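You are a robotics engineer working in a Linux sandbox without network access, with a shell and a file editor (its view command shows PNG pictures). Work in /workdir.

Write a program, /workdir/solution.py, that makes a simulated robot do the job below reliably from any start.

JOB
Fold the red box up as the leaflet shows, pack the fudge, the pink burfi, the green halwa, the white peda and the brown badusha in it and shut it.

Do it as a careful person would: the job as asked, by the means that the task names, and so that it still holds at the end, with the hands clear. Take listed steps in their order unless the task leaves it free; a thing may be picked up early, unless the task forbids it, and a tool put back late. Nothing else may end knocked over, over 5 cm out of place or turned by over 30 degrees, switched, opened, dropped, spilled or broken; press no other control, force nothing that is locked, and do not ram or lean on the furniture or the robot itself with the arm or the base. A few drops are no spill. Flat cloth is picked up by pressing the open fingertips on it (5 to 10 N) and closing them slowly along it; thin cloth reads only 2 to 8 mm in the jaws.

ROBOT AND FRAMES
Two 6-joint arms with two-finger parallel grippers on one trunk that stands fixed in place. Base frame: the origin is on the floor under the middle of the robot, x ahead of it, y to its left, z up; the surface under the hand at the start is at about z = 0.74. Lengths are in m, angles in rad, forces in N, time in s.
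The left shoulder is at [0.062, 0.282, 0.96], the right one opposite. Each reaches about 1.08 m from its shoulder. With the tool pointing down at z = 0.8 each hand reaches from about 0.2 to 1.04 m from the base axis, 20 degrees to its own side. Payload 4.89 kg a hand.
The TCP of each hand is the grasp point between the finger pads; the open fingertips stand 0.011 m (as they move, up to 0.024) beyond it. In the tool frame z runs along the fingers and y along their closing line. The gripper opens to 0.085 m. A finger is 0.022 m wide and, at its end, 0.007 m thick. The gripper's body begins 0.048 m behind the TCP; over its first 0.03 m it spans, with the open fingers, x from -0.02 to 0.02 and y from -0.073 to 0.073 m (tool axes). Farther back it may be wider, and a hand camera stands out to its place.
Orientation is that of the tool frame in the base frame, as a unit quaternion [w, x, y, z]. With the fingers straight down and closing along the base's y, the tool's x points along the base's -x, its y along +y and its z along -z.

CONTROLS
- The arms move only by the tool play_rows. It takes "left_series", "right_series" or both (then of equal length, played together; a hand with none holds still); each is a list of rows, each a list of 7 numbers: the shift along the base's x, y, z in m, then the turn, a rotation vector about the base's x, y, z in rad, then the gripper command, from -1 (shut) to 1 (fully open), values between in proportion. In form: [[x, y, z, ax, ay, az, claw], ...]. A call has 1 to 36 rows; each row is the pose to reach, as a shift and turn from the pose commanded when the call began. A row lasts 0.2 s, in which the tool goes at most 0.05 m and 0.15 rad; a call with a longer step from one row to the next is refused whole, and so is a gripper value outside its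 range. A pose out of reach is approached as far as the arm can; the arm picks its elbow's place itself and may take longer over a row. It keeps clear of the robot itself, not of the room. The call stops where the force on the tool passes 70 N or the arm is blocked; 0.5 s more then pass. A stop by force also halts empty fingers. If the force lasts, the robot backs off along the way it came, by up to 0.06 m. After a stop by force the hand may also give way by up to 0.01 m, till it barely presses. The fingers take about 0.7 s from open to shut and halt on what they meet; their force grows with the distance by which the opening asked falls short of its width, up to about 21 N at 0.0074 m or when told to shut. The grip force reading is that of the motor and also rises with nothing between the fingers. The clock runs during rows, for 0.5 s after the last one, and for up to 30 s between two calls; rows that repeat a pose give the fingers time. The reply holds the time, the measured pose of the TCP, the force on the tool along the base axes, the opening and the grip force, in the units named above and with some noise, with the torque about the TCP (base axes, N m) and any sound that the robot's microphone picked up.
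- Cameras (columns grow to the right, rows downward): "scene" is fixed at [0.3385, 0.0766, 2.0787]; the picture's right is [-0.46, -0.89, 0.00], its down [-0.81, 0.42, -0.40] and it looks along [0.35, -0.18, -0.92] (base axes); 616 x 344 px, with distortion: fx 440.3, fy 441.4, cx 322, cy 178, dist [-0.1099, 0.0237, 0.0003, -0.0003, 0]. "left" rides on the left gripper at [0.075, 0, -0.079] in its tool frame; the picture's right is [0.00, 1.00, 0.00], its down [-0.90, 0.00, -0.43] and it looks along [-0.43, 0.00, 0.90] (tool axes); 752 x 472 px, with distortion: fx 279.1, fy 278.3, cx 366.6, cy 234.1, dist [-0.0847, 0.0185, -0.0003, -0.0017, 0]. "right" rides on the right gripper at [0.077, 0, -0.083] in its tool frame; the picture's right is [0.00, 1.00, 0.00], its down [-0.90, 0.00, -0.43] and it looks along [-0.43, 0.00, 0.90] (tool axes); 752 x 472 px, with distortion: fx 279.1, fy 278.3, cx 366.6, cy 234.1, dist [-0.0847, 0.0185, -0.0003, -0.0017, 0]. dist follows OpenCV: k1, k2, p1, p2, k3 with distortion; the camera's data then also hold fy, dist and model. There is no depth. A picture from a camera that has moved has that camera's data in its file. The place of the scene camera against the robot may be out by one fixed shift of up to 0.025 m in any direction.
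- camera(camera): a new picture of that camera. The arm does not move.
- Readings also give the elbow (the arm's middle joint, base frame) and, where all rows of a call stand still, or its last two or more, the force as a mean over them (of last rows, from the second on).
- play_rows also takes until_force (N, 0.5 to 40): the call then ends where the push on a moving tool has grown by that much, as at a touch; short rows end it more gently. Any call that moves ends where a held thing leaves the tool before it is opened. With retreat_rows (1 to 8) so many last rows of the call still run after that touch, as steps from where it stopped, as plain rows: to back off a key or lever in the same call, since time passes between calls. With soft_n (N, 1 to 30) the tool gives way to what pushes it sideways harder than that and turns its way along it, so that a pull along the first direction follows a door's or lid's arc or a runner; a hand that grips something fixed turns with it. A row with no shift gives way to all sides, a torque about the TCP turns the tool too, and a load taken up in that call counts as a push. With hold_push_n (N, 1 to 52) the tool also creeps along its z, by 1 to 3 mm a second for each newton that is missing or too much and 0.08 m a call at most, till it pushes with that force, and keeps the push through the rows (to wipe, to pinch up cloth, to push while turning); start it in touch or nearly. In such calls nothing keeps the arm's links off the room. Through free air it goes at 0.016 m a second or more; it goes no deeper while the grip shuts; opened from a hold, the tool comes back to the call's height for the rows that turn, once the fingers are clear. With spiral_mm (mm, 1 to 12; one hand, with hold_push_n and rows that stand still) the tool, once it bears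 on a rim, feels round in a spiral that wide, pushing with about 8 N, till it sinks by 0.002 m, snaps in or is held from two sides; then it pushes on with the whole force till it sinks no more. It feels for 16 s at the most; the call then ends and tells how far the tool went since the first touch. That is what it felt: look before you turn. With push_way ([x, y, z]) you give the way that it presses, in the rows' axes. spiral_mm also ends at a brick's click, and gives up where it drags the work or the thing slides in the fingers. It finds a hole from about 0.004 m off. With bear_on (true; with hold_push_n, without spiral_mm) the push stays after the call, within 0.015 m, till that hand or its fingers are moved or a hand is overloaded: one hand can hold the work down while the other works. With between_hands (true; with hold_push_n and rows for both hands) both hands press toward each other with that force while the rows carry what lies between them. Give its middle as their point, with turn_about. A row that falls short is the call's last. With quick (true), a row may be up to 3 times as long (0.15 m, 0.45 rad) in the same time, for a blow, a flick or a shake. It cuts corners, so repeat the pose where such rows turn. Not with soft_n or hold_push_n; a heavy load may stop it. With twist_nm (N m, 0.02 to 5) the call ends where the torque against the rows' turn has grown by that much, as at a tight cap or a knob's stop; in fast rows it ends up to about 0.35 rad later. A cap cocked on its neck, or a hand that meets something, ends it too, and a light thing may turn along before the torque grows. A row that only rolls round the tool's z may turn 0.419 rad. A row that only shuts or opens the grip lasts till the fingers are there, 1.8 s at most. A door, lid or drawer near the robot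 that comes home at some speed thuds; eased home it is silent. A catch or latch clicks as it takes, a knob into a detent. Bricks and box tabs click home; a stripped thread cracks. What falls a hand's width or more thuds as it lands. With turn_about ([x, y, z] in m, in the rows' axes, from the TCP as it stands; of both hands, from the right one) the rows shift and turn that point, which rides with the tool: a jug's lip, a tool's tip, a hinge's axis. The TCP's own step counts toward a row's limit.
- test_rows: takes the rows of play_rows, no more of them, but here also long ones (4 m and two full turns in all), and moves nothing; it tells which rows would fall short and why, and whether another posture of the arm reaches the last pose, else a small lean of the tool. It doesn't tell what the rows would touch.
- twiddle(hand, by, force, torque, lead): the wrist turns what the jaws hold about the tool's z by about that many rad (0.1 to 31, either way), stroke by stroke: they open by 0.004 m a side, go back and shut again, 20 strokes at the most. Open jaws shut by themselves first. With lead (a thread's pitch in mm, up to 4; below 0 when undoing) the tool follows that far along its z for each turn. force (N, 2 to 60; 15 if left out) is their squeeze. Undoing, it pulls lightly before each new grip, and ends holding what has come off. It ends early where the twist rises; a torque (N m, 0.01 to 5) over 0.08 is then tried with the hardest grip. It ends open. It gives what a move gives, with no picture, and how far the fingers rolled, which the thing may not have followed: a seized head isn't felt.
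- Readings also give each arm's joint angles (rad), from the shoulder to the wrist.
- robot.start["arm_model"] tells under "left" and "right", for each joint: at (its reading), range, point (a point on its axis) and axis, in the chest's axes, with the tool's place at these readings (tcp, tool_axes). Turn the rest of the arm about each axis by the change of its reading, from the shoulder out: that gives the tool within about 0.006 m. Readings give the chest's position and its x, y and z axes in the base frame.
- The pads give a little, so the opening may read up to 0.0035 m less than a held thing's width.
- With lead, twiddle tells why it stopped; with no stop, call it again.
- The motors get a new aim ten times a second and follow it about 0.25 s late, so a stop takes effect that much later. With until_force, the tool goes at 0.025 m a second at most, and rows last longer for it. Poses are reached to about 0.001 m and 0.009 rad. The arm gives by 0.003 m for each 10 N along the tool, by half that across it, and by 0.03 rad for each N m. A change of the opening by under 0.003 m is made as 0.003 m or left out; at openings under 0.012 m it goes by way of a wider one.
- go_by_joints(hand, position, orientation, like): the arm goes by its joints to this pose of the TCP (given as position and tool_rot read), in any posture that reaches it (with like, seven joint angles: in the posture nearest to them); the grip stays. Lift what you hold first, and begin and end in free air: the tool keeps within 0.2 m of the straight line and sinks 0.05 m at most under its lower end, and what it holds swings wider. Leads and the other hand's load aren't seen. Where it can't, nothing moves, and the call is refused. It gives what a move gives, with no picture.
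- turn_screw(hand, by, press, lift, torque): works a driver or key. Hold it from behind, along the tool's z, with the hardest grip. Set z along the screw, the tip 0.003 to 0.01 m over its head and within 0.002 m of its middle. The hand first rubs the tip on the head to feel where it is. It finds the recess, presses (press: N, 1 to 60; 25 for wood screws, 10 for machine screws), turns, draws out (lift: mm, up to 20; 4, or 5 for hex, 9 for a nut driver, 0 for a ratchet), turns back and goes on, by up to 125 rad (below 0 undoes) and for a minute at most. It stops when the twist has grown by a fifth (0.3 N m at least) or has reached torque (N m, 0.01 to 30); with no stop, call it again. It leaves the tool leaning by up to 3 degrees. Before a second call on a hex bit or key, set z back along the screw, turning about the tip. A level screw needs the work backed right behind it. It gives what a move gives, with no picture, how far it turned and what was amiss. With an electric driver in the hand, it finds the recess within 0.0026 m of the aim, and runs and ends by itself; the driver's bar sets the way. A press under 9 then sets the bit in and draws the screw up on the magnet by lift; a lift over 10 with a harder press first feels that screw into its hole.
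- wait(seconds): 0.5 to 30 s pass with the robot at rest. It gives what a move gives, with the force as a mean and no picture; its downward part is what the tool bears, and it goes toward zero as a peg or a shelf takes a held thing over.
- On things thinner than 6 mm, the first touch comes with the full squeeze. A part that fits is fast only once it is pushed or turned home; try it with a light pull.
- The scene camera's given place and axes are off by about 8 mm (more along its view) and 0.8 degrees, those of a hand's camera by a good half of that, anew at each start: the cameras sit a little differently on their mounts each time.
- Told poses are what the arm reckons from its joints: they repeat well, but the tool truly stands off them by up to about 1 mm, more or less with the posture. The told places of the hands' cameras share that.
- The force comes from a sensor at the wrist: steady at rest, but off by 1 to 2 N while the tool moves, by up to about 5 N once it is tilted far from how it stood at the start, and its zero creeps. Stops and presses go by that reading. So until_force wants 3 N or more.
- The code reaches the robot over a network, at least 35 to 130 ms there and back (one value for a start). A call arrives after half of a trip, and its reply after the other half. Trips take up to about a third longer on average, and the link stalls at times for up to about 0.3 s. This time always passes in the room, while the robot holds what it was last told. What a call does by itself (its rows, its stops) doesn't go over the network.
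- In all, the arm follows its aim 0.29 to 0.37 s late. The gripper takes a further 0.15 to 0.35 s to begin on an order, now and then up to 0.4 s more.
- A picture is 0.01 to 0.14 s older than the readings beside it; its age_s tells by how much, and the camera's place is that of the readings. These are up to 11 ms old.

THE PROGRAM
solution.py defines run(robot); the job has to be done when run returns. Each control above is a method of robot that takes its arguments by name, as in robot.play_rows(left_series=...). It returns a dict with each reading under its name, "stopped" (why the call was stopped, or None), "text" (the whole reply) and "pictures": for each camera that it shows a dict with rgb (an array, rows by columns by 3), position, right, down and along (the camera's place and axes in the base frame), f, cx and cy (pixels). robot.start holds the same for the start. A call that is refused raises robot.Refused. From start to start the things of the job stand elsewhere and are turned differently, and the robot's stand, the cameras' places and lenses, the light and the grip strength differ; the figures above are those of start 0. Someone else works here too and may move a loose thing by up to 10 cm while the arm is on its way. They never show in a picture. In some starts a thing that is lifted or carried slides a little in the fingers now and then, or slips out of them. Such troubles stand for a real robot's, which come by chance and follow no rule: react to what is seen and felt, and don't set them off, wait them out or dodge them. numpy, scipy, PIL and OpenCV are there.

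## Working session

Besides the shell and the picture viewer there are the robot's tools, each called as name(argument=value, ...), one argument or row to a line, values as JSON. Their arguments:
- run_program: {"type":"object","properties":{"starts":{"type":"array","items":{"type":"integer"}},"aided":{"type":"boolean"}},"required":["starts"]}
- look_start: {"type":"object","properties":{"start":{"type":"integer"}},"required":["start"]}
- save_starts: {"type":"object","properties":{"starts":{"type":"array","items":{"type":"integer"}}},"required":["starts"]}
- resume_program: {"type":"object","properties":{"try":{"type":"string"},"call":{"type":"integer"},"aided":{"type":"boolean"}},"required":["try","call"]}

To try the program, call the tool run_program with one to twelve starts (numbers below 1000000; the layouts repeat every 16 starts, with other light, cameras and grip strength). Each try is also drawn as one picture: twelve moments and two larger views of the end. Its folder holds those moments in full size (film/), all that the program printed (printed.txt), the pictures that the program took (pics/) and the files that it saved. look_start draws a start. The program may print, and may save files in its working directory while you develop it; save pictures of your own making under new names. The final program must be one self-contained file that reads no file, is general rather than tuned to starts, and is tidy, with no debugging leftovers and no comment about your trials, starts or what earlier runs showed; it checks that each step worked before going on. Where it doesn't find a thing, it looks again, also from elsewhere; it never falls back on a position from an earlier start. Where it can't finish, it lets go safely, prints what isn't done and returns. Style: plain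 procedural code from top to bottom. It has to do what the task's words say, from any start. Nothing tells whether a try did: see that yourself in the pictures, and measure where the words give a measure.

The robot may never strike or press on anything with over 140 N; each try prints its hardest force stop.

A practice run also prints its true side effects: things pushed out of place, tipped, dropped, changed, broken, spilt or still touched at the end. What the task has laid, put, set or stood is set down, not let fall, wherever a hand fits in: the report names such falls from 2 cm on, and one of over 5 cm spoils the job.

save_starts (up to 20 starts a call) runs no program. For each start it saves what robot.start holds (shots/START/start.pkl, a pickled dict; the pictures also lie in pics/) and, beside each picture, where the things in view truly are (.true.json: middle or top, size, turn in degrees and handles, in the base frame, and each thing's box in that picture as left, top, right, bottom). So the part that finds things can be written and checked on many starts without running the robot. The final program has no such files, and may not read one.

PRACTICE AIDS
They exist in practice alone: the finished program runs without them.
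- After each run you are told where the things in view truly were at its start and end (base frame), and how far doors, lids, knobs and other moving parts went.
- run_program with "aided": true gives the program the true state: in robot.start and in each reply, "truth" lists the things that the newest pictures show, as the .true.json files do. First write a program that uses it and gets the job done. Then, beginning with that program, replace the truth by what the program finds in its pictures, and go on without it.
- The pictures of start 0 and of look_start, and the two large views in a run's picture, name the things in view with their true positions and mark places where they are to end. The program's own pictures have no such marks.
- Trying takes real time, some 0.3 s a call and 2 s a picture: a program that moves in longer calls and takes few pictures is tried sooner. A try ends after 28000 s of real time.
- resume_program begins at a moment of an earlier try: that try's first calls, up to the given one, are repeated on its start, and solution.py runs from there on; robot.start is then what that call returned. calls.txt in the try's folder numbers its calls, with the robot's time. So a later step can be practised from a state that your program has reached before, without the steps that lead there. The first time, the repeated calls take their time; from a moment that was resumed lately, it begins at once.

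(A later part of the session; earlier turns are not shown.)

```bash
cd /workdir && ls -la . src dev v | head -100 && cat src/10_motion.py
```

```text
.:
total 80
drwxr-xr-x 10 agent agent  4096 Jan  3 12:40 .
drwxr-xr-x 22 root  root   4096 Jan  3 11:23 ..
drwxr-xr-x  2 agent agent  4096 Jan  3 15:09 __pycache__
drwxr-xr-x  2 agent agent  4096 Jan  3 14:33 dev
-rwxr-xr-x  1 agent agent   129 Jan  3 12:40 lg
-rwxr-xr-x  1 agent agent   192 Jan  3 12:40 mk.sh
drwxr-xr-x  2 agent agent  4096 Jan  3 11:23 pics
drwxr-xr-x 41 agent agent  4096 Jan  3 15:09 runs
drwxr-xr-x 18 agent agent  4096 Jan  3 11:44 shots
-rw-r--r--  1 agent agent 24248 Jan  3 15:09 solution.py
drwxr-xr-x  2 agent agent  4096 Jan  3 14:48 src
drwxr-xr-x  3 agent agent  4096 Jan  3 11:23 start0
drwxr-xr-x  2 agent agent  4096 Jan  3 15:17 v

dev:
total 40
drwxr-xr-x  2 agent agent 4096 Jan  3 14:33 .
drwxr-xr-x 10 agent agent 4096 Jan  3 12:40 ..
-rw-r--r--  1 agent agent 5085 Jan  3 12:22 base.py
-rw-r--r--  1 agent agent 2447 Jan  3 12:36 e1.py
-rw-r--r--  1 agent agent 1164 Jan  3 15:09 exp.py
-rw-r--r--  1 agent agent 1383 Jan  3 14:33 exp035.py
-rw-r--r--  1 agent agent  561 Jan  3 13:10 sheet.py
-rw-r--r--  1 agent agent  815 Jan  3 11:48 vis.py
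-rw-r--r--  1 agent agent 3814 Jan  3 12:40 wrap.py

src:
total 32
drwxr-xr-x  2 agent agent 4096 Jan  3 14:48 .
drwxr-xr-x 10 agent agent 4096 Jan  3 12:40 ..
-rw-r--r--  1 agent agent 8083 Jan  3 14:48 10_motion.py
-rw-r--r--  1 agent agent 8553 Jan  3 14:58 30_fold.py
-rw-r--r--  1 agent agent 2634 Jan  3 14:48 50_shut.py

v:
total 6380
drwxr-xr-x  2 agent agent    4096 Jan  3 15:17 .
drwxr-xr-x 10 agent agent    4096 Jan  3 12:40 ..
-rw-r--r--  1 agent agent  821296 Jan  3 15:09 a.png
-rw-r--r--  1 agent agent  813926 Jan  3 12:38 b.png
-rw-r--r--  1 agent agent    1966 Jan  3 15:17 col.py
-rw-r--r--  1 agent agent     629 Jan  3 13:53 orth16.py
-rw-r--r--  1 agent agent 2458527 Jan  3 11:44 scenes0.png
-rw-r--r--  1 agent agent 2413074 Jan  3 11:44 scenes1.png
"""Fold the sweet box as its leaflet shows, pack the five sweets in it and shut it.

Places on the box are given in its own frame, in mm: u runs from the front wall (-) to the lid (+),
v across it (+ away from the robot) and z up from the table. Azimuths are degrees from u toward v.
"""
import cv2
import numpy as np
from scipy.optimize import least_squares
from scipy.spatial.transform import Rotation

HANDS = ("left", "right")
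UP = np.array([0.0, 0.0, 1.0])
DOWN = np.diag([-1.0, 1.0, -1.0])
TABLE_Z = 0.74
FULL_OPEN = 85.0

world = {}


class Trouble(Exception):
    """A step that did not work and cannot be put right."""


# ---------------------------------------------------------------- geometry

def sin(degrees):
    return np.sin(np.radians(degrees))


def cos(degrees):
    return np.cos(np.radians(degrees))


def heading(azimuth):
    return np.array([cos(azimuth), sin(azimuth), 0.0])


def ray(elevation):
    return np.array([cos(elevation), 0.0, sin(elevation)])


def turn(axis, degrees):
    return Rotation.from_rotvec(np.radians(degrees) * np.asarray(axis, float)).as_matrix()


def turn_between(start, end):
    return Rotation.from_matrix(end @ start.T).as_rotvec()


def wrap(degrees, period=360.0):
    return (degrees + period / 2) % period - period / 2


def box_axes():
    return turn(UP, world["box"][2])


def on_box(point, box=None):
    """The base-frame place of a point given in mm in the frame of the box, which stands at (x, y, yaw)."""
    x, y, yaw = world["box"] if box is None else box
    return np.array([x, y, world["table"]]) + np.asarray(point, float) @ turn(UP, yaw).T / 1000


def in_box(place):
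    return (np.asarray(place) - on_box([0, 0, 0])) @ box_axes() * 1000


def nudge_box(shift):
    world["box"] = (*on_box(shift)[:2], world["box"][2])


def attitude(camera, lean=0.0, toward=0.0, yaw=None):
    """Tool axes with the camera on the side `camera` and the wrist leaning by `lean` to the side `toward`."""
    yaw = world["box"][2] if yaw is None else yaw
    return turn(heading(yaw + toward + 90), lean) @ turn(UP, yaw + camera + 180) @ DOWN


def tip_reach(opening):
    """How far the fingertips stand beyond the TCP, in m, at this opening in mm."""
    return np.interp(opening, [0, 20, 42.5, 65, 85], [0.024, 0.0236, 0.0217, 0.0174, 0.011])


def tip_drop(axes, normal=UP):
    """How far, in mm, the middle of the shut fingertips stands off a face (normal in base axes) that they touch."""
    across, thick = abs(axes[:, 0] @ normal), abs(axes[:, 1] @ normal)
    return 6 * across + 6.5 * thick + 5 * (1 - np.sqrt(max(0.0, 1 - across ** 2)))


def tips_at(point, axes, opening=0.0, box=None):
    """The pose (TCP, axes, opening) that has the middle between the fingertips at this point of the box."""
    return on_box(point, box) - axes[:, 2] * tip_reach(opening), axes, opening


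# ---------------------------------------------------------------- moving the arms

def measured(hand):
    reply = world["reply"]
    w, x, y, z = reply[hand + "_tool_rot"]
    return np.array(reply[hand + "_position"]), Rotation.from_quat([x, y, z, w]).as_matrix()


def tips(hand):
    """Where the fingertips are, in the frame of the box."""
    place, axes = measured(hand)
    return in_box(place + axes[:, 2] * tip_reach(opening_of(hand)))


def opening_of(hand):
    return world["reply"][hand + "_grip_width"] * 1000


def force(hand):
    return np.array(world["reply"][hand + "_ft_force"])


def resync(hand):
    """Take the measured pose for the commanded one, where the two have come apart."""
    place, axes = measured(hand)
    aim, aim_axes, opening = world[hand]
    if np.linalg.norm(turn_between(axes, aim_axes)) < 0.02:
        axes = aim_axes
    world[hand] = (place if np.linalg.norm(place - aim) > 0.0012 else aim, axes, opening)


def play(routes, step=40.0, swing=7.5, loaded=False, **options):
    """Lead each hand of `routes` through its poses, in rows of at most `step` mm and `swing` degrees.

    `loaded` says that the hands end up bearing on something. Returns why the move was stopped, or None.
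    """
    rows = {hand: [] for hand in routes}
    last = {hand: world[hand] for hand in routes}
    for index in range(max(len(route) for route in routes.values())):
        goal = {hand: route[min(index, len(route) - 1)] for hand, route in routes.items()}
        shift = {hand: goal[hand][0] - last[hand][0] for hand in routes}
        spin = {hand: turn_between(last[hand][1], goal[hand][1]) for hand in routes}
        need = [max(np.linalg.norm(shift[hand]) * 1000 / step, np.degrees(np.linalg.norm(spin[hand])) / swing)
                for hand in routes]
        count = max(1, int(np.ceil(max(need) - 1e-6)))
        for hand in routes:
            for part in np.arange(1, count + 1) / count:
                rows[hand].append((last[hand][0] + shift[hand] * part,
                                   Rotation.from_rotvec(spin[hand] * part).as_matrix() @ last[hand][1], goal[hand][2]))
        last = goal
    for first in range(0, len(next(iter(rows.values()))), 36):
        series = {}
        for hand in routes:
            place, axes, _ = world[hand]
            batch = rows[hand][first:first + 36]
            series[hand + "_series"] = [[*map(float, p - place), *map(float, turn_between(axes, a)),
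                                         float(np.clip(2 * o / FULL_OPEN - 1, -1, 1))] for p, a, o in batch]
            world[hand] = batch[-1]
        world["reply"] = reply = world["robot"].play_rows(**series, **options)
        world["heard"] += reply["text"]
        for hand in routes:
            if reply["stopped"] or not loaded or "hold_push_n" in options:
                resync(hand)
        if reply["stopped"]:
            return reply["stopped"]
    return None


def move(hand, *poses, **options):
    return play({hand: poses}, **options)


def shifted(hand, shift):
    """The hand's commanded pose, shifted by so many mm along the axes of the box."""
    place, axes, opening = world[hand]
    return place + box_axes() @ np.asarray(shift, float) / 1000, axes, opening


def go(hand, *poses, **options):
    """A move through free air that has to arrive."""
    stopped = move(hand, *poses, **options)
    if not stopped and np.linalg.norm(measured(hand)[0] - poses[-1][0]) > 0.0012:
        stopped = move(hand, poses[-1])
    if stopped or np.linalg.norm(measured(hand)[0] - poses[-1][0]) > 0.004:
        raise Trouble(f"the {hand} hand did not get to its place ({stopped or 'out of reach'})")


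def travel(hand, pose, height=110.0):
    """Rise till the fingertips are `height` mm over the table, cross over and come down to the pose."""
    place, axes, opening = world[hand]
    level = world["table"] + height / 1000 + 0.024
    over = [np.array([*p[:2], max(p[2], level)]) for p in (place, pose[0])]
    go(hand, (over[0], axes, opening), (over[1], pose[1], pose[2]), pose)


def feel(hand, way, reach, newtons=4.0):
    """Creep up to `reach` mm along `way` (box axes) till the fingers touch something."""
    return bool(move(hand, shifted(hand, np.asarray(way, float) * reach), step=1.5, until_force=newtons))


def push_way(way):
    return [float(part) for part in box_axes() @ np.asarray(way, float)]


def bear_down(hand, newtons):
    """Leave the hand pressing down, and ease off the sideways push that the arm's give adds to that."""
    options = dict(hold_push_n=newtons, push_way=push_way(-UP), bear_on=True)
    move(hand, *[world[hand]] * 6, **options)
    sideways = box_axes().T @ force(hand) * [1, 1, 0]
    if np.linalg.norm(sideways) > 3:
        eased = shifted(hand, sideways * 0.25)
        move(hand, *[eased] * 4, **options)


def press_down(hand, spot, axes, newtons=45.0):
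    """Set the shut fingers on the card at `spot` and leave them pressing on it."""
    travel(hand, tips_at([*spot, 9 + tip_drop(axes)], axes))
    if not feel(hand, -UP, 14):
        raise Trouble("no card under the holding hand")
    bear_down(hand, newtons)


def let_up(hand, height=30.0):
    move(hand, shifted(hand, UP * (height + 15)), step=10)
```

```bash
cd /workdir && cat src/30_fold.py src/50_shut.py; cat mk.sh; cat dev/wrap.py; cat dev/vis.py; cat dev/exp.py
```

```text
# ---------------------------------------------------------------- folding

SHUT = -1


def slide_blank(goal):
    """Drag the flat blank to the pose `goal` with one hand pressing on each end."""
    spots = {"left": [-110, 0], "right": [200, 0]}
    axes = {"left": attitude(-90, 25, 135 + 90, -90), "right": attitude(-90, 10, -90, -90)}
    for hand in HANDS:
        travel(hand, tips_at([*spots[hand], 14], axes[hand]))
        if not feel(hand, -UP, 16):
            raise Trouble("no card under the sliding hand")
    start = np.array(world["box"])
    change = np.array([goal[0] - start[0], goal[1] - start[1], wrap(goal[2] - start[2])])
    count = int(max(np.hypot(*change[:2]) / 0.02, abs(change[2]) / 4)) + 1
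    routes = {}
    for hand in HANDS:
        place, spot = world[hand][0], [*spots[hand], 0]
        routes[hand] = [world[hand]] * 3 + [(place + on_box(spot, start + change * part) - on_box(spot), axes[hand], 0.0)
                                            for part in np.arange(1, count + 1) / count]
    play(routes, step=12, hold_push_n=7, push_way=push_way(-UP))
    play({hand: [shifted(hand, UP * 40)] for hand in HANDS}, step=10)
    world["box"] = tuple(goal)


def raise_edge(hand, hinge, out, length, axes, top=45.0, newtons=16.0):
    """Bend a flat flap up by `top` degrees by the friction of the fingers' back, pressed against its edge.

    The flap's crease runs through `hinge` (u, v), and it lies `length` mm from there toward the azimuth `out`.
    """
    hinge, way = np.array([*hinge, 0.0]), heading(out)
    travel(hand, tips_at(hinge + way * (length + 14) + UP * (6 + tip_drop(axes)), axes))
    if not feel(hand, -UP, 14, 3):
        raise Trouble("no table beside the flap")
    if not feel(hand, -way, 16, 3):
        raise Trouble("no edge where the flap should end")
    move(hand, *[world[hand]] * 4, hold_push_n=newtons, push_way=push_way(-way))
    angles = np.linspace(0, top, int(top / 10) + 2)
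    for low, high in zip(angles, angles[1:]):
        middle = (low + high) / 2
        chord = (UP * cos(middle) - way * sin(middle)) * length * np.radians(high - low)
        move(hand, shifted(hand, chord), step=np.linalg.norm(chord) / 4, hold_push_n=newtons,
             push_way=push_way(-way * cos(middle) - UP * sin(middle)))
    move(hand, shifted(hand, way * (length * (1 - cos(top)) + 20)), step=8)


def over_fold(hand, hinge, out, length, axes, end):
    """Sweep a raised flap over with the narrow side of the fingers, so far that it springs back to upright."""
    hinge, way = np.array([*hinge, 1.5]), heading(out)
    outside = hinge + way * (length + 23)
    go(hand, tips_at(outside + UP * 30, axes), tips_at(outside + UP * 1.5, axes))
    if not feel(hand, -way, 28, 3):
        raise Trouble("the flap did not come up")
    nudge_box(way * ((tips(hand) - hinge) @ way - 11 - length * cos(20)))
    route = []
    for angle in np.arange(20, 90, 7):
        across = length * cos(angle) + 11 - np.interp(angle, [20, 60], [2.0, -1.0])
        route.append(hinge + way * across + UP * max(1.5, length * sin(angle) - np.interp(angle, [20, 50], [15, 10])))
    for angle in np.linspace(90, end, 11):
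        radius = length - 9
        corner = way * (radius * cos(angle) + 6.5 * sin(angle)) + UP * (radius * sin(angle) - 6.5 * cos(angle))
        route.append(hinge + corner + way * 6 - UP * 5)
    move(hand, *[tips_at(point, axes) for point in route], step=8, loaded=True)
    back = route[:-12:-2] + [route[-11] + way * 25]
    move(hand, *[tips_at(point, axes) for point in back], tips_at(back[-1] + UP * 40, axes), step=12)


def fold_ear(end, side, axes, reach=145.0):
    """Sweep the ear at this end (-1 front, 1 back) of this side (-1 near, 1 far) round into the box."""
    hinge = np.array([78.5 * end, 76.5 * side, 20.0])
    route = [hinge + 40 * np.array([end * cos(angle), -side * sin(angle), 0]) for angle in np.linspace(-85, reach, 17)]
    travel("right", tips_at(route[0], axes), 85)
    move("right", *[tips_at(point, axes) for point in route], step=10, loaded=True)
    back = route[-2:7:-2]
    move("right", *[tips_at(point, axes) for point in back], tips_at(back[-1] + UP * 55, axes), step=15)


def fold_sides():
    press_down("left", (-50, 0), attitude(-90, 35, 200))
    for side in (-1, 1):
        raise_edge("right", (10, 76.5 * side), 90 * side, 51, attitude(0))
        over_fold("right", (55, 76.5 * side), 90 * side, 51, attitude(-90), 158)


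def fold_ears():
    for side in (-1, 1):
        fold_ear(1, side, attitude(-90))
    for side in (1, -1):
        let_up("left")
        press_down("left", (-170, -45 * side), attitude(-90, 25, 195), 35)
        fold_ear(-1, side, attitude(0))
    let_up("left")


def rolling_axes(lean, back=24.0):
    """The left hand over the front wall: its jaws lie across the wall, and it leans by `lean` to the front."""
    return turn(box_axes()[:, 1], -lean) @ attitude(-90, back, -90)


def rolling_pose(wall, top, inner, lean, slack, lever=31.0):
    """The pose in which one finger bears on the inner wall, when the front wall, the wall top and the inner wall
    have risen by these angles from the table. The other finger stands `slack` mm outside the front wall."""
    def ray(angle):
        return np.array([-cos(angle), 0, sin(angle)])

    hinge = np.array([-81.9, 0, 1.5])
    creases = np.cumsum([hinge + 50.9 * ray(wall), 6.9 * ray(top)], axis=0)
    normal, outward, across, shank = ray(inner - 90), ray(wall - 90), ray(180 - lean), ray(90 - lean)
    corners = [across * a + shank * b for a, b in ((0, 0), (6.5, 0), (13, 6.5))]
    pad = creases[1] + lever * ray(inner) + normal * (1.5 - min(normal @ corner for corner in corners))
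    snug = max(*((pad - creases) @ across + 2), ((pad - hinge) @ outward - 2) / (across @ outward))
    opening = 0.0 if slack < 0 else float(np.clip(snug + slack, 0, 48))
    axes = rolling_axes(lean)
    return tips_at(pad - across * opening / 2 + UP * tip_drop(rolling_axes(0)), axes, opening)


def staged(stages):
    stages = np.array(stages, float)
    return [rolling_pose(*[np.interp(at, range(len(stages)), column) for column in stages.T])
            for at in np.arange(0, len(stages) - 0.9, 0.5)]


def raise_front():
    route = staged([(6, 14, 60, 30, SHUT), (25, 36, 88, 28, SHUT), (50, 61, 113, 25, SHUT), (72, 83, 135, 20, SHUT),
                    (86, 97, 149, 20, SHUT)])
    return [tips_at([-187, 0, 9], rolling_axes(30))] + route + route[-3:1:-2]


def roll_front():
    """Stand the front wall up, roll the inner wall over the ears and pinch it home."""
    return staged([(40, 42, 68, 30, 30), (55, 65, 112, 30, 25), (75, 86, 140, 30, 20), (89, 101, 160, 30, 16),
                   (91, 104, 180, 30, 7), (91, 104, 195, 27, 2), (91, 105, 212, 20, 0), (90, 110, 232, 10, 0),
                   (90, 140, 252, 4, 0), (90, 180, 270, 0, 0)])


def hold_sides_upright():
    """Press both back ears down with the open right hand, which pulls the sides upright and holds the box."""
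    travel("right", tips_at([84, 0, 70], attitude(0), FULL_OPEN))
    if not feel("right", -UP, 32, 7):
        raise Trouble("no back ears under the holding hand")
    bear_down("right", 18)


def crimp_ear(side):
    """Squeeze a back ear against its side, so that it no longer springs out over the back wall."""
    def jaws(u, opening, z=20):
        return tips_at([u, side * (79.5 - max(opening, 10) / 2), z], attitude(0), opening)

    route = [jaws(85, 44), jaws(68, 38), jaws(56, 28), jaws(48, 16)]
    travel("right", jaws(112, 46), 75)
    move("right", *route, jaws(46, 0), jaws(46, 0), step=5, loaded=True)
    move("right", *route[::-1], jaws(100, 46), jaws(100, 46, 75), step=8, loaded=True)


def swung(pose, hinge, angle):
    pivot, spin = on_box(hinge), turn(box_axes()[:, 1], -angle)
    return pivot + spin @ (pose[0] - pivot), spin @ pose[1], pose[2]


def raise_back_wall():
    axes = attitude(0, 48, 0)
    grip = tips_at([215, -72, 18], axes, 30)
    travel("right", (grip[0] - axes[:, 2] * 0.05, axes, 30), 80)
    go("right", grip)
    move("right", (*grip[:2], 0.0), loaded=True)
    route = [(swung(world["right"], [81.9, 0, 1.5], angle)[0], attitude(0, 48 - min(angle, 0.8 * angle + 4, 70), 0), 0.0)
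             for angle in range(5, 96, 5)]
    move("right", *route, step=12, loaded=True)
    see('right', 'scene')
    move("right", *route[-2:6:-1], step=12, loaded=True)
    move("right", (*world["right"][:2], 30.0), loaded=True)
    place, axes, _ = world["right"]
    go("right", (place - axes[:, 2] * 0.06, axes, 30))


# ---------------------------------------------------------------- shutting

LID_HINGE = np.array([85.5, 0.0, 52.3])


def sweep_lid():
    """Push the back wall up and the lid two thirds over, against the left hand in front of the box."""
    travel("left", tips_at([-90, 0, 25], rolling_axes(50, 15)), 90)
    route = [tips_at(ray(angle) * 204.5 + [93, 0, -16.5], attitude(0)) for angle in range(15, 91, 5)]
    for angle in range(10, 61, 5):
        axes, normal = attitude(0, np.interp(angle, [10, 55], [0, 40]), 0), ray(angle)
        touch = [81.9, 0, 52.4] + ray(90 + angle) * np.interp(angle, [10, 60], [135, 80]) + normal * 1.5
        route.append(tips_at(touch + normal * tip_drop(axes, box_axes() @ normal), axes))
    travel("right", tips_at([325, 0, 40], attitude(0)), 150)
    move("right", *route, step=10, loaded=True)


def corner_pose(lid, flap, clear=0.0):
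    """The left hand with one pad on the lid and one on its flap, when the lid points at the elevation `lid`
    and the flap is bent by `flap`."""
    crease = LID_HINGE + 152 * ray(lid)
    on_lid = crease - 30 * ray(lid) + 1.5 * ray(lid - 90)
    on_flap = crease + 22 * ray(lid + flap) + 1.5 * ray(lid + flap - 90)
    span = on_lid - on_flap
    axes = rolling_axes(np.degrees(np.arctan2(span[2], span[0])), 15)
    middle = (on_lid + on_flap) / 2 + UP * (tip_drop(rolling_axes(0, 15)) + clear)
    return tips_at(middle, axes, float(np.linalg.norm(span)))


def tuck_flap():
    go("left", shifted("left", [-45, 0, 0]), shifted("left", [-45, 0, 120]), corner_pose(150, 50, 30))
    see('left', 'scene')
    move("left", corner_pose(150, 50), corner_pose(154, 55), step=6, loaded=True)
    see('left', 'scene')
    axes = attitude(0, 25, 0)
    stop = np.array([86.2 + tip_drop(axes, box_axes()[:, 0]), 0, 34])
    go("right", shifted("right", [40, 0, 15]), tips_at(stop + [20, 0, 50], axes), tips_at(stop + [20, 0, 0], axes))
    move("right", tips_at(stop, axes), step=4, loaded=True)
    see('right', 'scene')
    for lid, flap in ((155, 65), (156, 75), (157, 85), (158, 95), (159, 103), (163, 103), (167, 103)):
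        move("left", corner_pose(lid, flap), step=4, loaded=True)
        see('scene')
    on_lid = LID_HINGE + 122 * ray(167) + 1.5 * ray(77)
    route = [tips_at(on_lid - 20 * ray(lean) + UP * 1.7, rolling_axes(lean, 15), 40) for lean in (25, 15, 5, -3)]
    move("left", *route, step=5, loaded=True)
    see('left', 'scene')
    feel("left", -UP, 32, 9)
    see('left', 'scene')
    let_up("left", 70)
    see('left', 'scene')
    go("right", shifted("right", [30, 0, 0]), shifted("right", [30, 0, 100]))
    see('right', 'scene')
#!/bin/bash
cd /workdir
if [ "$1" = final ]; then cat src/*.py > solution.py; else cat src/*.py dev/wrap.py dev/exp.py > solution.py; fi
python3 -m py_compile solution.py && wc -l solution.py


# ================= development wrapper =================
import pickle, sys
np.set_printoptions(suppress=True, linewidth=200)
TRUE = {}
SHORTN = {'right side': 'RS', 'left side': 'LS', 'right front ear': 'RFE', 'left front ear': 'LFE', 'right back ear': 'RBE', 'left back ear': 'LBE',
          'front wall': 'FW', 'wall top': 'WT', 'inner wall': 'IW', 'back wall': 'BW', 'lid': 'LID', 'lid flap': 'FLAP', 'right lid wing': 'RW', 'left lid wing': 'LW'}
LOG = []
class Spy:
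    def __init__(s, robot):
        s.r = robot; s.start = robot.start; s.Refused = robot.Refused; s.n = 0; s.shown = {}
        s.take(robot.start)
    def take(s, r):
        for t in r.get('truth', []): TRUE[t['name']] = t
    def __getattr__(s, name):
        f = getattr(s.r, name)
        def call(**kw):
            r = f(**kw); s.n += 1; s.take(r)
            fr = sys._getframe(1); names = []
            while fr and fr.f_code.co_name != 'run':
                if fr.f_code.co_name not in ('play', 'move', 'go', '<listcomp>'): names.append(fr.f_code.co_name)
                fr = fr.f_back
            line = '%d t%.0f %s ' % (s.n, r.get('clock', 0), '<'.join(names[:2]))
            if name == 'camera':
                pickle.dump(dict(pic=r['pictures'][kw['camera']], truth=r.get('truth'), box=world.get('box'), reply={k: v for k, v in world['reply'].items() if k not in ('pictures', 'truth')}, by=names), open('c%03d.pkl' % s.n, 'wb'))
                line += 'CAM ' + kw['camera'] + ' '
            elif 'box' in world:
                for h in HANDS:
                    if h + '_series' in kw or name == 'wait':
                        w, x, y, z = r[h + '_tool_rot']; A = Rotation.from_quat([x, y, z, w]).as_matrix()
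                        p = in_box(np.array(r[h + '_position']) + A[:, 2] * tip_reach(r[h + '_grip_width'] * 1000))
                        line += '%s(%.1f %.1f %.1f) F(%.1f %.1f %.1f) ' % (h[0], *p, *(box_axes().T @ r[h + '_ft_force']))
                        if r[h + '_grip_width'] > 0.001: line += 'w%.1f g%.1f ' % (r[h + '_grip_width'] * 1000, r[h + '_finger_force'])
            for t in r.get('truth', []):
                if t['name'] == 'red box' and 'box' in world: v = '(%.0f %.0f %.0f y%.0f t%.0f)' % (*in_box(t['centre']), wrap(t['yaw'] + 90 - world['box'][2]), t['tilt']); k = 'box'
                elif 'now' in t: v = '%d' % round(t['now']); k = SHORTN.get(t['name'][8:], t['name'])
                else: continue
                if s.shown.get(k, '0') != v: line += '%s=%s ' % (k, v); s.shown[k] = v
            extra = [l for l in r['text'].split('\n') if not l.startswith(('left_', 'right_', 'chest', 'clock', 'truth', 'pictures', 'taken')) and 'joints allow' not in l]
            line += ' '.join(extra).replace('the force on the tool changed by as much as was asked; the commanded pose now lies on the row\'s line, as far along as the tool got', 'touch').replace('stopped in row', 'STOP')[:170]
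            LOG.append(line); open('log.txt', 'a').write(line + '\n')
            return r
        return call

def begin(robot):
    robot = Spy(robot)
    world.update(robot=robot, reply=robot.start, table=TABLE_Z, heard='')
    if 'left_position' not in robot.start: world['reply'] = robot.wait(seconds=0.5)
    for hand in HANDS:
        o = opening_of(hand)
        world[hand] = (*measured(hand), 0.0 if o < 2 else min(o, 85.0))
    return robot

def true_box():
    t = TRUE['red box']
    world['box'] = (t['centre'][0], t['centre'][1], wrap(t['yaw'] + 90))
    for k, a in (('red box front wall', 0), ('red box back wall', 180), ('red box lid', 180)):
        if k in TRUE and False: pass

def see(*cams):
    for c in cams: world['robot'].camera(camera=c)

def angles():
    print({SHORTN[k[8:]]: round(t['now']) for k, t in TRUE.items() if 'now' in t and k[8:] in SHORTN})
import cv2, numpy as np, pickle
def load(p): return pickle.load(open(p,'rb'))
def project(pic, P):
    P=np.asarray(P,float)-np.array(pic['position'])
    z=P@np.array(pic['along']); x=P@np.array(pic['right'])/z; y=P@np.array(pic['down'])/z
    k1,k2,p1,p2,k3=pic['dist']; r2=x*x+y*y; s=1+k1*r2+k2*r2*r2+k3*r2**3
    u=x*s+2*p1*x*y+p2*(r2+2*x*x); v=y*s+p1*(r2+2*y*y)+2*p2*x*y
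    return np.stack([pic['f']*u+pic['cx'], pic['fy']*v+pic['cy']],-1)
def ortho(pic,c,yaw,ur,vr,z,res):
    u,v=np.meshgrid(np.arange(*ur,res),np.arange(vr[1],vr[0],-res))
    a=np.array([np.cos(yaw),np.sin(yaw),0]);b=np.array([-np.sin(yaw),np.cos(yaw),0])
    P=np.array([c[0],c[1],z])+u[...,None]*a+v[...,None]*b
    q=project(pic,P).astype(np.float32)
    return cv2.remap(pic['rgb'][:,:,::-1].copy(),q[...,0],q[...,1],cv2.INTER_CUBIC)

def run(robot):
    begin(robot); see('scene', 'left'); true_box()
    for name, width, most in (('fudge', 56, 1), ('pink burfi', 36, 2), ('green halwa', 46, 3), ('white peda', 39, 4), ('brown badusha', 46, 7)):
        t = TRUE[name]
        az = wrap(t['yaw'] + 90 - 180, 180) + 180
        lean = 0 if t['centre'][0] < 0.87 else 15
        axes = attitude(az, lean, az, 0)
        def at(z, o): return np.array([*t['centre'][:2], 0.744 + z / 1000]) - axes[:, 2] * tip_reach(o), axes, o
        travel('left', at(6, width + 10), 80)
        for d in np.arange(-1, most + .1, 1.0):
            move('left', at(6, width - d), at(6, width - d), loaded=True)
            print(name, d, round(opening_of('left'), 1), world['reply']['left_finger_force'])
            if d == most:
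                move('left', at(26, width - d), step=8, loaded=True); see('left')
                print('  lifted', TRUE[name]['centre'], round(opening_of('left'), 1), world['reply']['left_finger_force'], force('left'))
                move('left', at(6, width - d), step=8, loaded=True)
            move('left', at(6, width + 6), loaded=True)
    travel('left', at(80, width + 6), 80)
```

```bash
cd /workdir; cat v/col.py; cat v/orth16.py; ls runs shots/0 shots/0/pics; cat shots/0/pics/000_scene.true.json | head -c 3500
```

```text
import sys,json; sys.path.insert(0,'/workdir/dev')
from vis import *
np.set_printoptions(suppress=True,precision=2,linewidth=200)
print(list(json.load(open('/workdir/shots/0/pics/000_scene.true.json')).keys()))
rows={}
sizes={}
for k in range(16):
    s=load(f'/workdir/shots/{k}/start.pkl')
    T={}
    for cam in ('scene','left','right'):
        d=json.load(open(f'/workdir/shots/{k}/pics/000_{cam}.true.json'))
        d=[v for v in d.values() if isinstance(v,list)][0]
        T[cam]={t['name']:t for t in d}
    for cam in ('scene','left','right'):
        pic=s['pictures'][cam]; im=pic['rgb'].astype(float)
        g=np.array([[x,y,.74] for x in np.arange(.66,.95,.01) for y in np.arange(-.4,.35,.01)])
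        q=project(pic,g).round().astype(int); ok=(q[:,0]>=0)&(q[:,0]<im.shape[1])&(q[:,1]>=0)&(q[:,1]<im.shape[0])
        c=im[q[ok,1],q[ok,0]]; c=c[(c[:,0]<1.4*c[:,1])&(c[:,1]>70)]
        if len(c)<50: continue
        tab=np.median(c,0); rows.setdefault('table',[]).append(tab)
        red=im[(im[...,0]/tab[0]>2*im[...,1]/tab[1])&(im[...,0]>50)]
        if len(red)>2000: rows.setdefault('red',[]).append(np.median(red,0)/tab)
        for n,t in T[cam].items():
            if 'red' in n or 'tray' in n or 'leaf' in n:
                if 'tray' in n: sizes.setdefault(n,set()).add(tuple(t['size']))
                continue
            sizes.setdefault(n,set()).add(tuple(t['size']))
            l,tp,r,b=t['box']; 
            if l<2 or tp<2: continue
            p=im[(3*tp+b)//4:(tp+3*b)//4+1,(3*l+r)//4:(l+3*r)//4+1].reshape(-1,3)
            if len(p) and np.median(p,0).max()>60: rows.setdefault(n,[]).append(np.median(p,0)/tab)
for n,r in rows.items():
    r=np.array(r); L=np.log(r); f=np.c_[r[:,1],L[:,0]-L[:,1],L[:,2]-L[:,1]]
    print(n,len(r),'G, ln R/G, ln B/G: 5%',np.percentile(f,5,0),'50%',np.median(f,0),'95%',np.percentile(f,95,0))
print(sizes)
print({k:load(f'/workdir/shots/{k}/start.pkl')['chest position'] for k in (0,1,5,9)})
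import sys; sys.path.insert(0,'/workdir/dev')
from vis import *
ims=[]
for k in range(16):
    s=load(f'/workdir/shots/{k}/start.pkl')
    im=ortho(s['pictures']['scene'],(0,0),-np.pi/2,(-0.55,0.70),(0.42,1.17),0.74,0.0032)
    for x in np.arange(0.5,1.15,0.1): cv2.line(im,(0,int((1.17-x)/.0032)),(8,int((1.17-x)/.0032)),(255,0,0),1)
    for y in np.arange(-0.6,0.55,0.2): cv2.line(im,(int((0.55-y)/.0032),0),(int((0.55-y)/.0032),8 if abs(y)>.01 else 20),(255,0,0),1)
    cv2.putText(im,str(k),(12,25),0,.7,(0,255,255),2); ims.append(im)
cv2.imwrite('/workdir/v/a.png',np.vstack([np.hstack(ims[i:i+4]) for i in range(0,16,4)]))
runs:
002_start3
003_start3
004_start3
005_start3
006_start3
007_start3
008_start3
009_start3
010_start3
011_start3
012_start3
013_start3
014_start3
015_start3
016_start3
017_start3
018_start3
019_start3
020_start3
021_start3
022_start3
023_start3
024_start3
025_start3
026_start3
027_start3
028_start3
029_start3
030_start3
031_start3
032_start3
033_start3
034_start3
035_start3
036_start3
037_start3
038_start3
039_start3
040_start3

shots/0:
pics
start.pkl

shots/0/pics:
000_left.json
000_left.png
000_left.true.json
000_right.json
000_right.png
000_right.true.json
000_scene.json
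000_scene.png
000_scene.true.json
{"time_s": 0.0, "things": [{"name": "red box", "centre": [0.73, -0.286, 0.741], "size": [0.153, 0.163, 0.003], "yaw": 157.0, "tilt": 0, "foot_top_z": [0.74, 0.743], "box": [337, 173, 391, 219]}, {"name": "fudge", "centre": [0.803, 0.066, 0.755], "size": [0.056, 0.03, 0.022], "yaw": -79.0, "tilt": 0, "foot_top_z": [0.744, 0.766], "box": [244, 211, 264, 230]}, {"name": "red box inside", "top": [0.729, -0.287, 0.743], "size": [0.126, 0.126], "yaw": 157.0}, {"name": "pink burfi", "centre": [0.857, 0.08, 0.754], "size": [0.036, 0.036, 0.02], "yaw": -86.0, "tilt": 0, "foot_top_z": [0.744, 0.764], "box": [236, 200, 252, 215]}, {"name": "green halwa", "centre": [0.913, 0.083, 0.754], "size": [0.046, 0.03, 0.021], "yaw": -80.0, "tilt": 0, "foot_top_z": [0.744, 0.765], "box": [228, 185, 244, 201]}, {"name": "white peda", "centre": [0.968, 0.097, 0.753], "size": [0.039, 0.039, 0.018], "yaw": -82.0, "tilt": 0, "foot_top_z": [0.744, 0.762], "box": [220, 175, 232, 187]}, {"name": "brown badusha", "centre": [1.024, 0.099, 0.754], "size": [0.046, 0.046, 0.021], "yaw": -82.0, "tilt": 0, "foot_top_z": [0.744, 0.765], "box": [212, 161, 227, 174]}, {"name": "red box right side", "centre": [0.636, -0.245, 0.741], "moves": "turns", "axis": [0.39, 0.92, 0.0], "pivot": [0.659, -0.255, 0.741], "now": -0.0, "shut_open": [90.0, 0.0], "box": [341, 215, 393, 234]}, {"name": "red box right back ear", "centre": [0.594, -0.343, 0.741], "handles": [[0.589, -0.365, 0.741]], "moves": "turns", "axis": [-0.92, 0.39, 0.0], "pivot": [0.604, -0.317, 0.741], "now": 0.0, "shut_open": [90.0, 0.0], "box": [391, 215, 410, 230]}, {"name": "red box back wall", "centre": [0.687, -0.384, 0.741], "moves": "turns", "axis": [-0.92, 0.39, 0.0], "pivot": [0.697, -0.361, 0.741], "now": -0.0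, "shut_open": [90.0, 0.0], "box": [386, 172, 408, 216]}, {"name": "red box right front ear", "centre": [0.678, -0.147, 0.741], "handles": [[0.691, -0.127, 0.741]], "moves": "turns", "axis": [0.92, -0.39, 0.0], "pivot": [0.666, -0.173, 0.741], "now": -0.0, "shut_open": [90.0, 0.0], "box": [323, 220, 343, 234]}, {"name": "red box front wall", "centre": [0.772, -0.187, 0.741], "moves": "turns", "axis": [0.92, -0.39, 0.0], "pivot": [0.762, -0.211, 0.741], "now": -0.0, "shut_open": [90.0, 0.0], "box": [321, 174, 340, 220]}, {"name": "red box wall top", "centre": [0.783, -0.16, 0.741], "moves": "turns", "axis": [0.92, -0.39, 0.0], "pivot": [0.782, -0.164, 0.741], "now": -0.0, "shut_open": [90.0, 0.0], "box": [319, 176, 324, 219]}, {"name": "red box left side", "centre": [0.823, -0.326, 0.741], "moves": "turns", "axis": [-0.39, -0.92, 0.0], "pivot": [0.8, -0.316, 0.741], "now": -0.0, "shut_open": [90.0, 0.0], "box": [336, 159, 372, 174]}, {"name": "red box inner wall", "centre": [0.794, -0.134, 0.741], "handles": [[0.801, -0.119, 0.741]], "moves": "turns", "axis": [0.92, -0.39, 0.0], "pivot": [0.784, -0.157, 0.741], "now": -0.0, "shut_open": [90.0, 0.0], "box": [304, 176, 322, 219]}, {"name": "red box left back ear", "centre": [0.781, -0.424, 0.741], "handles": [[0.763, -0.44, 0.741]], "moves": "turns", "axis": [-0.92, 0.39, 0.0], "pivot": [0.793, -0.398, 0.741], "now": 0.0, "shut_open": [90.0, 0.0]}]}
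```

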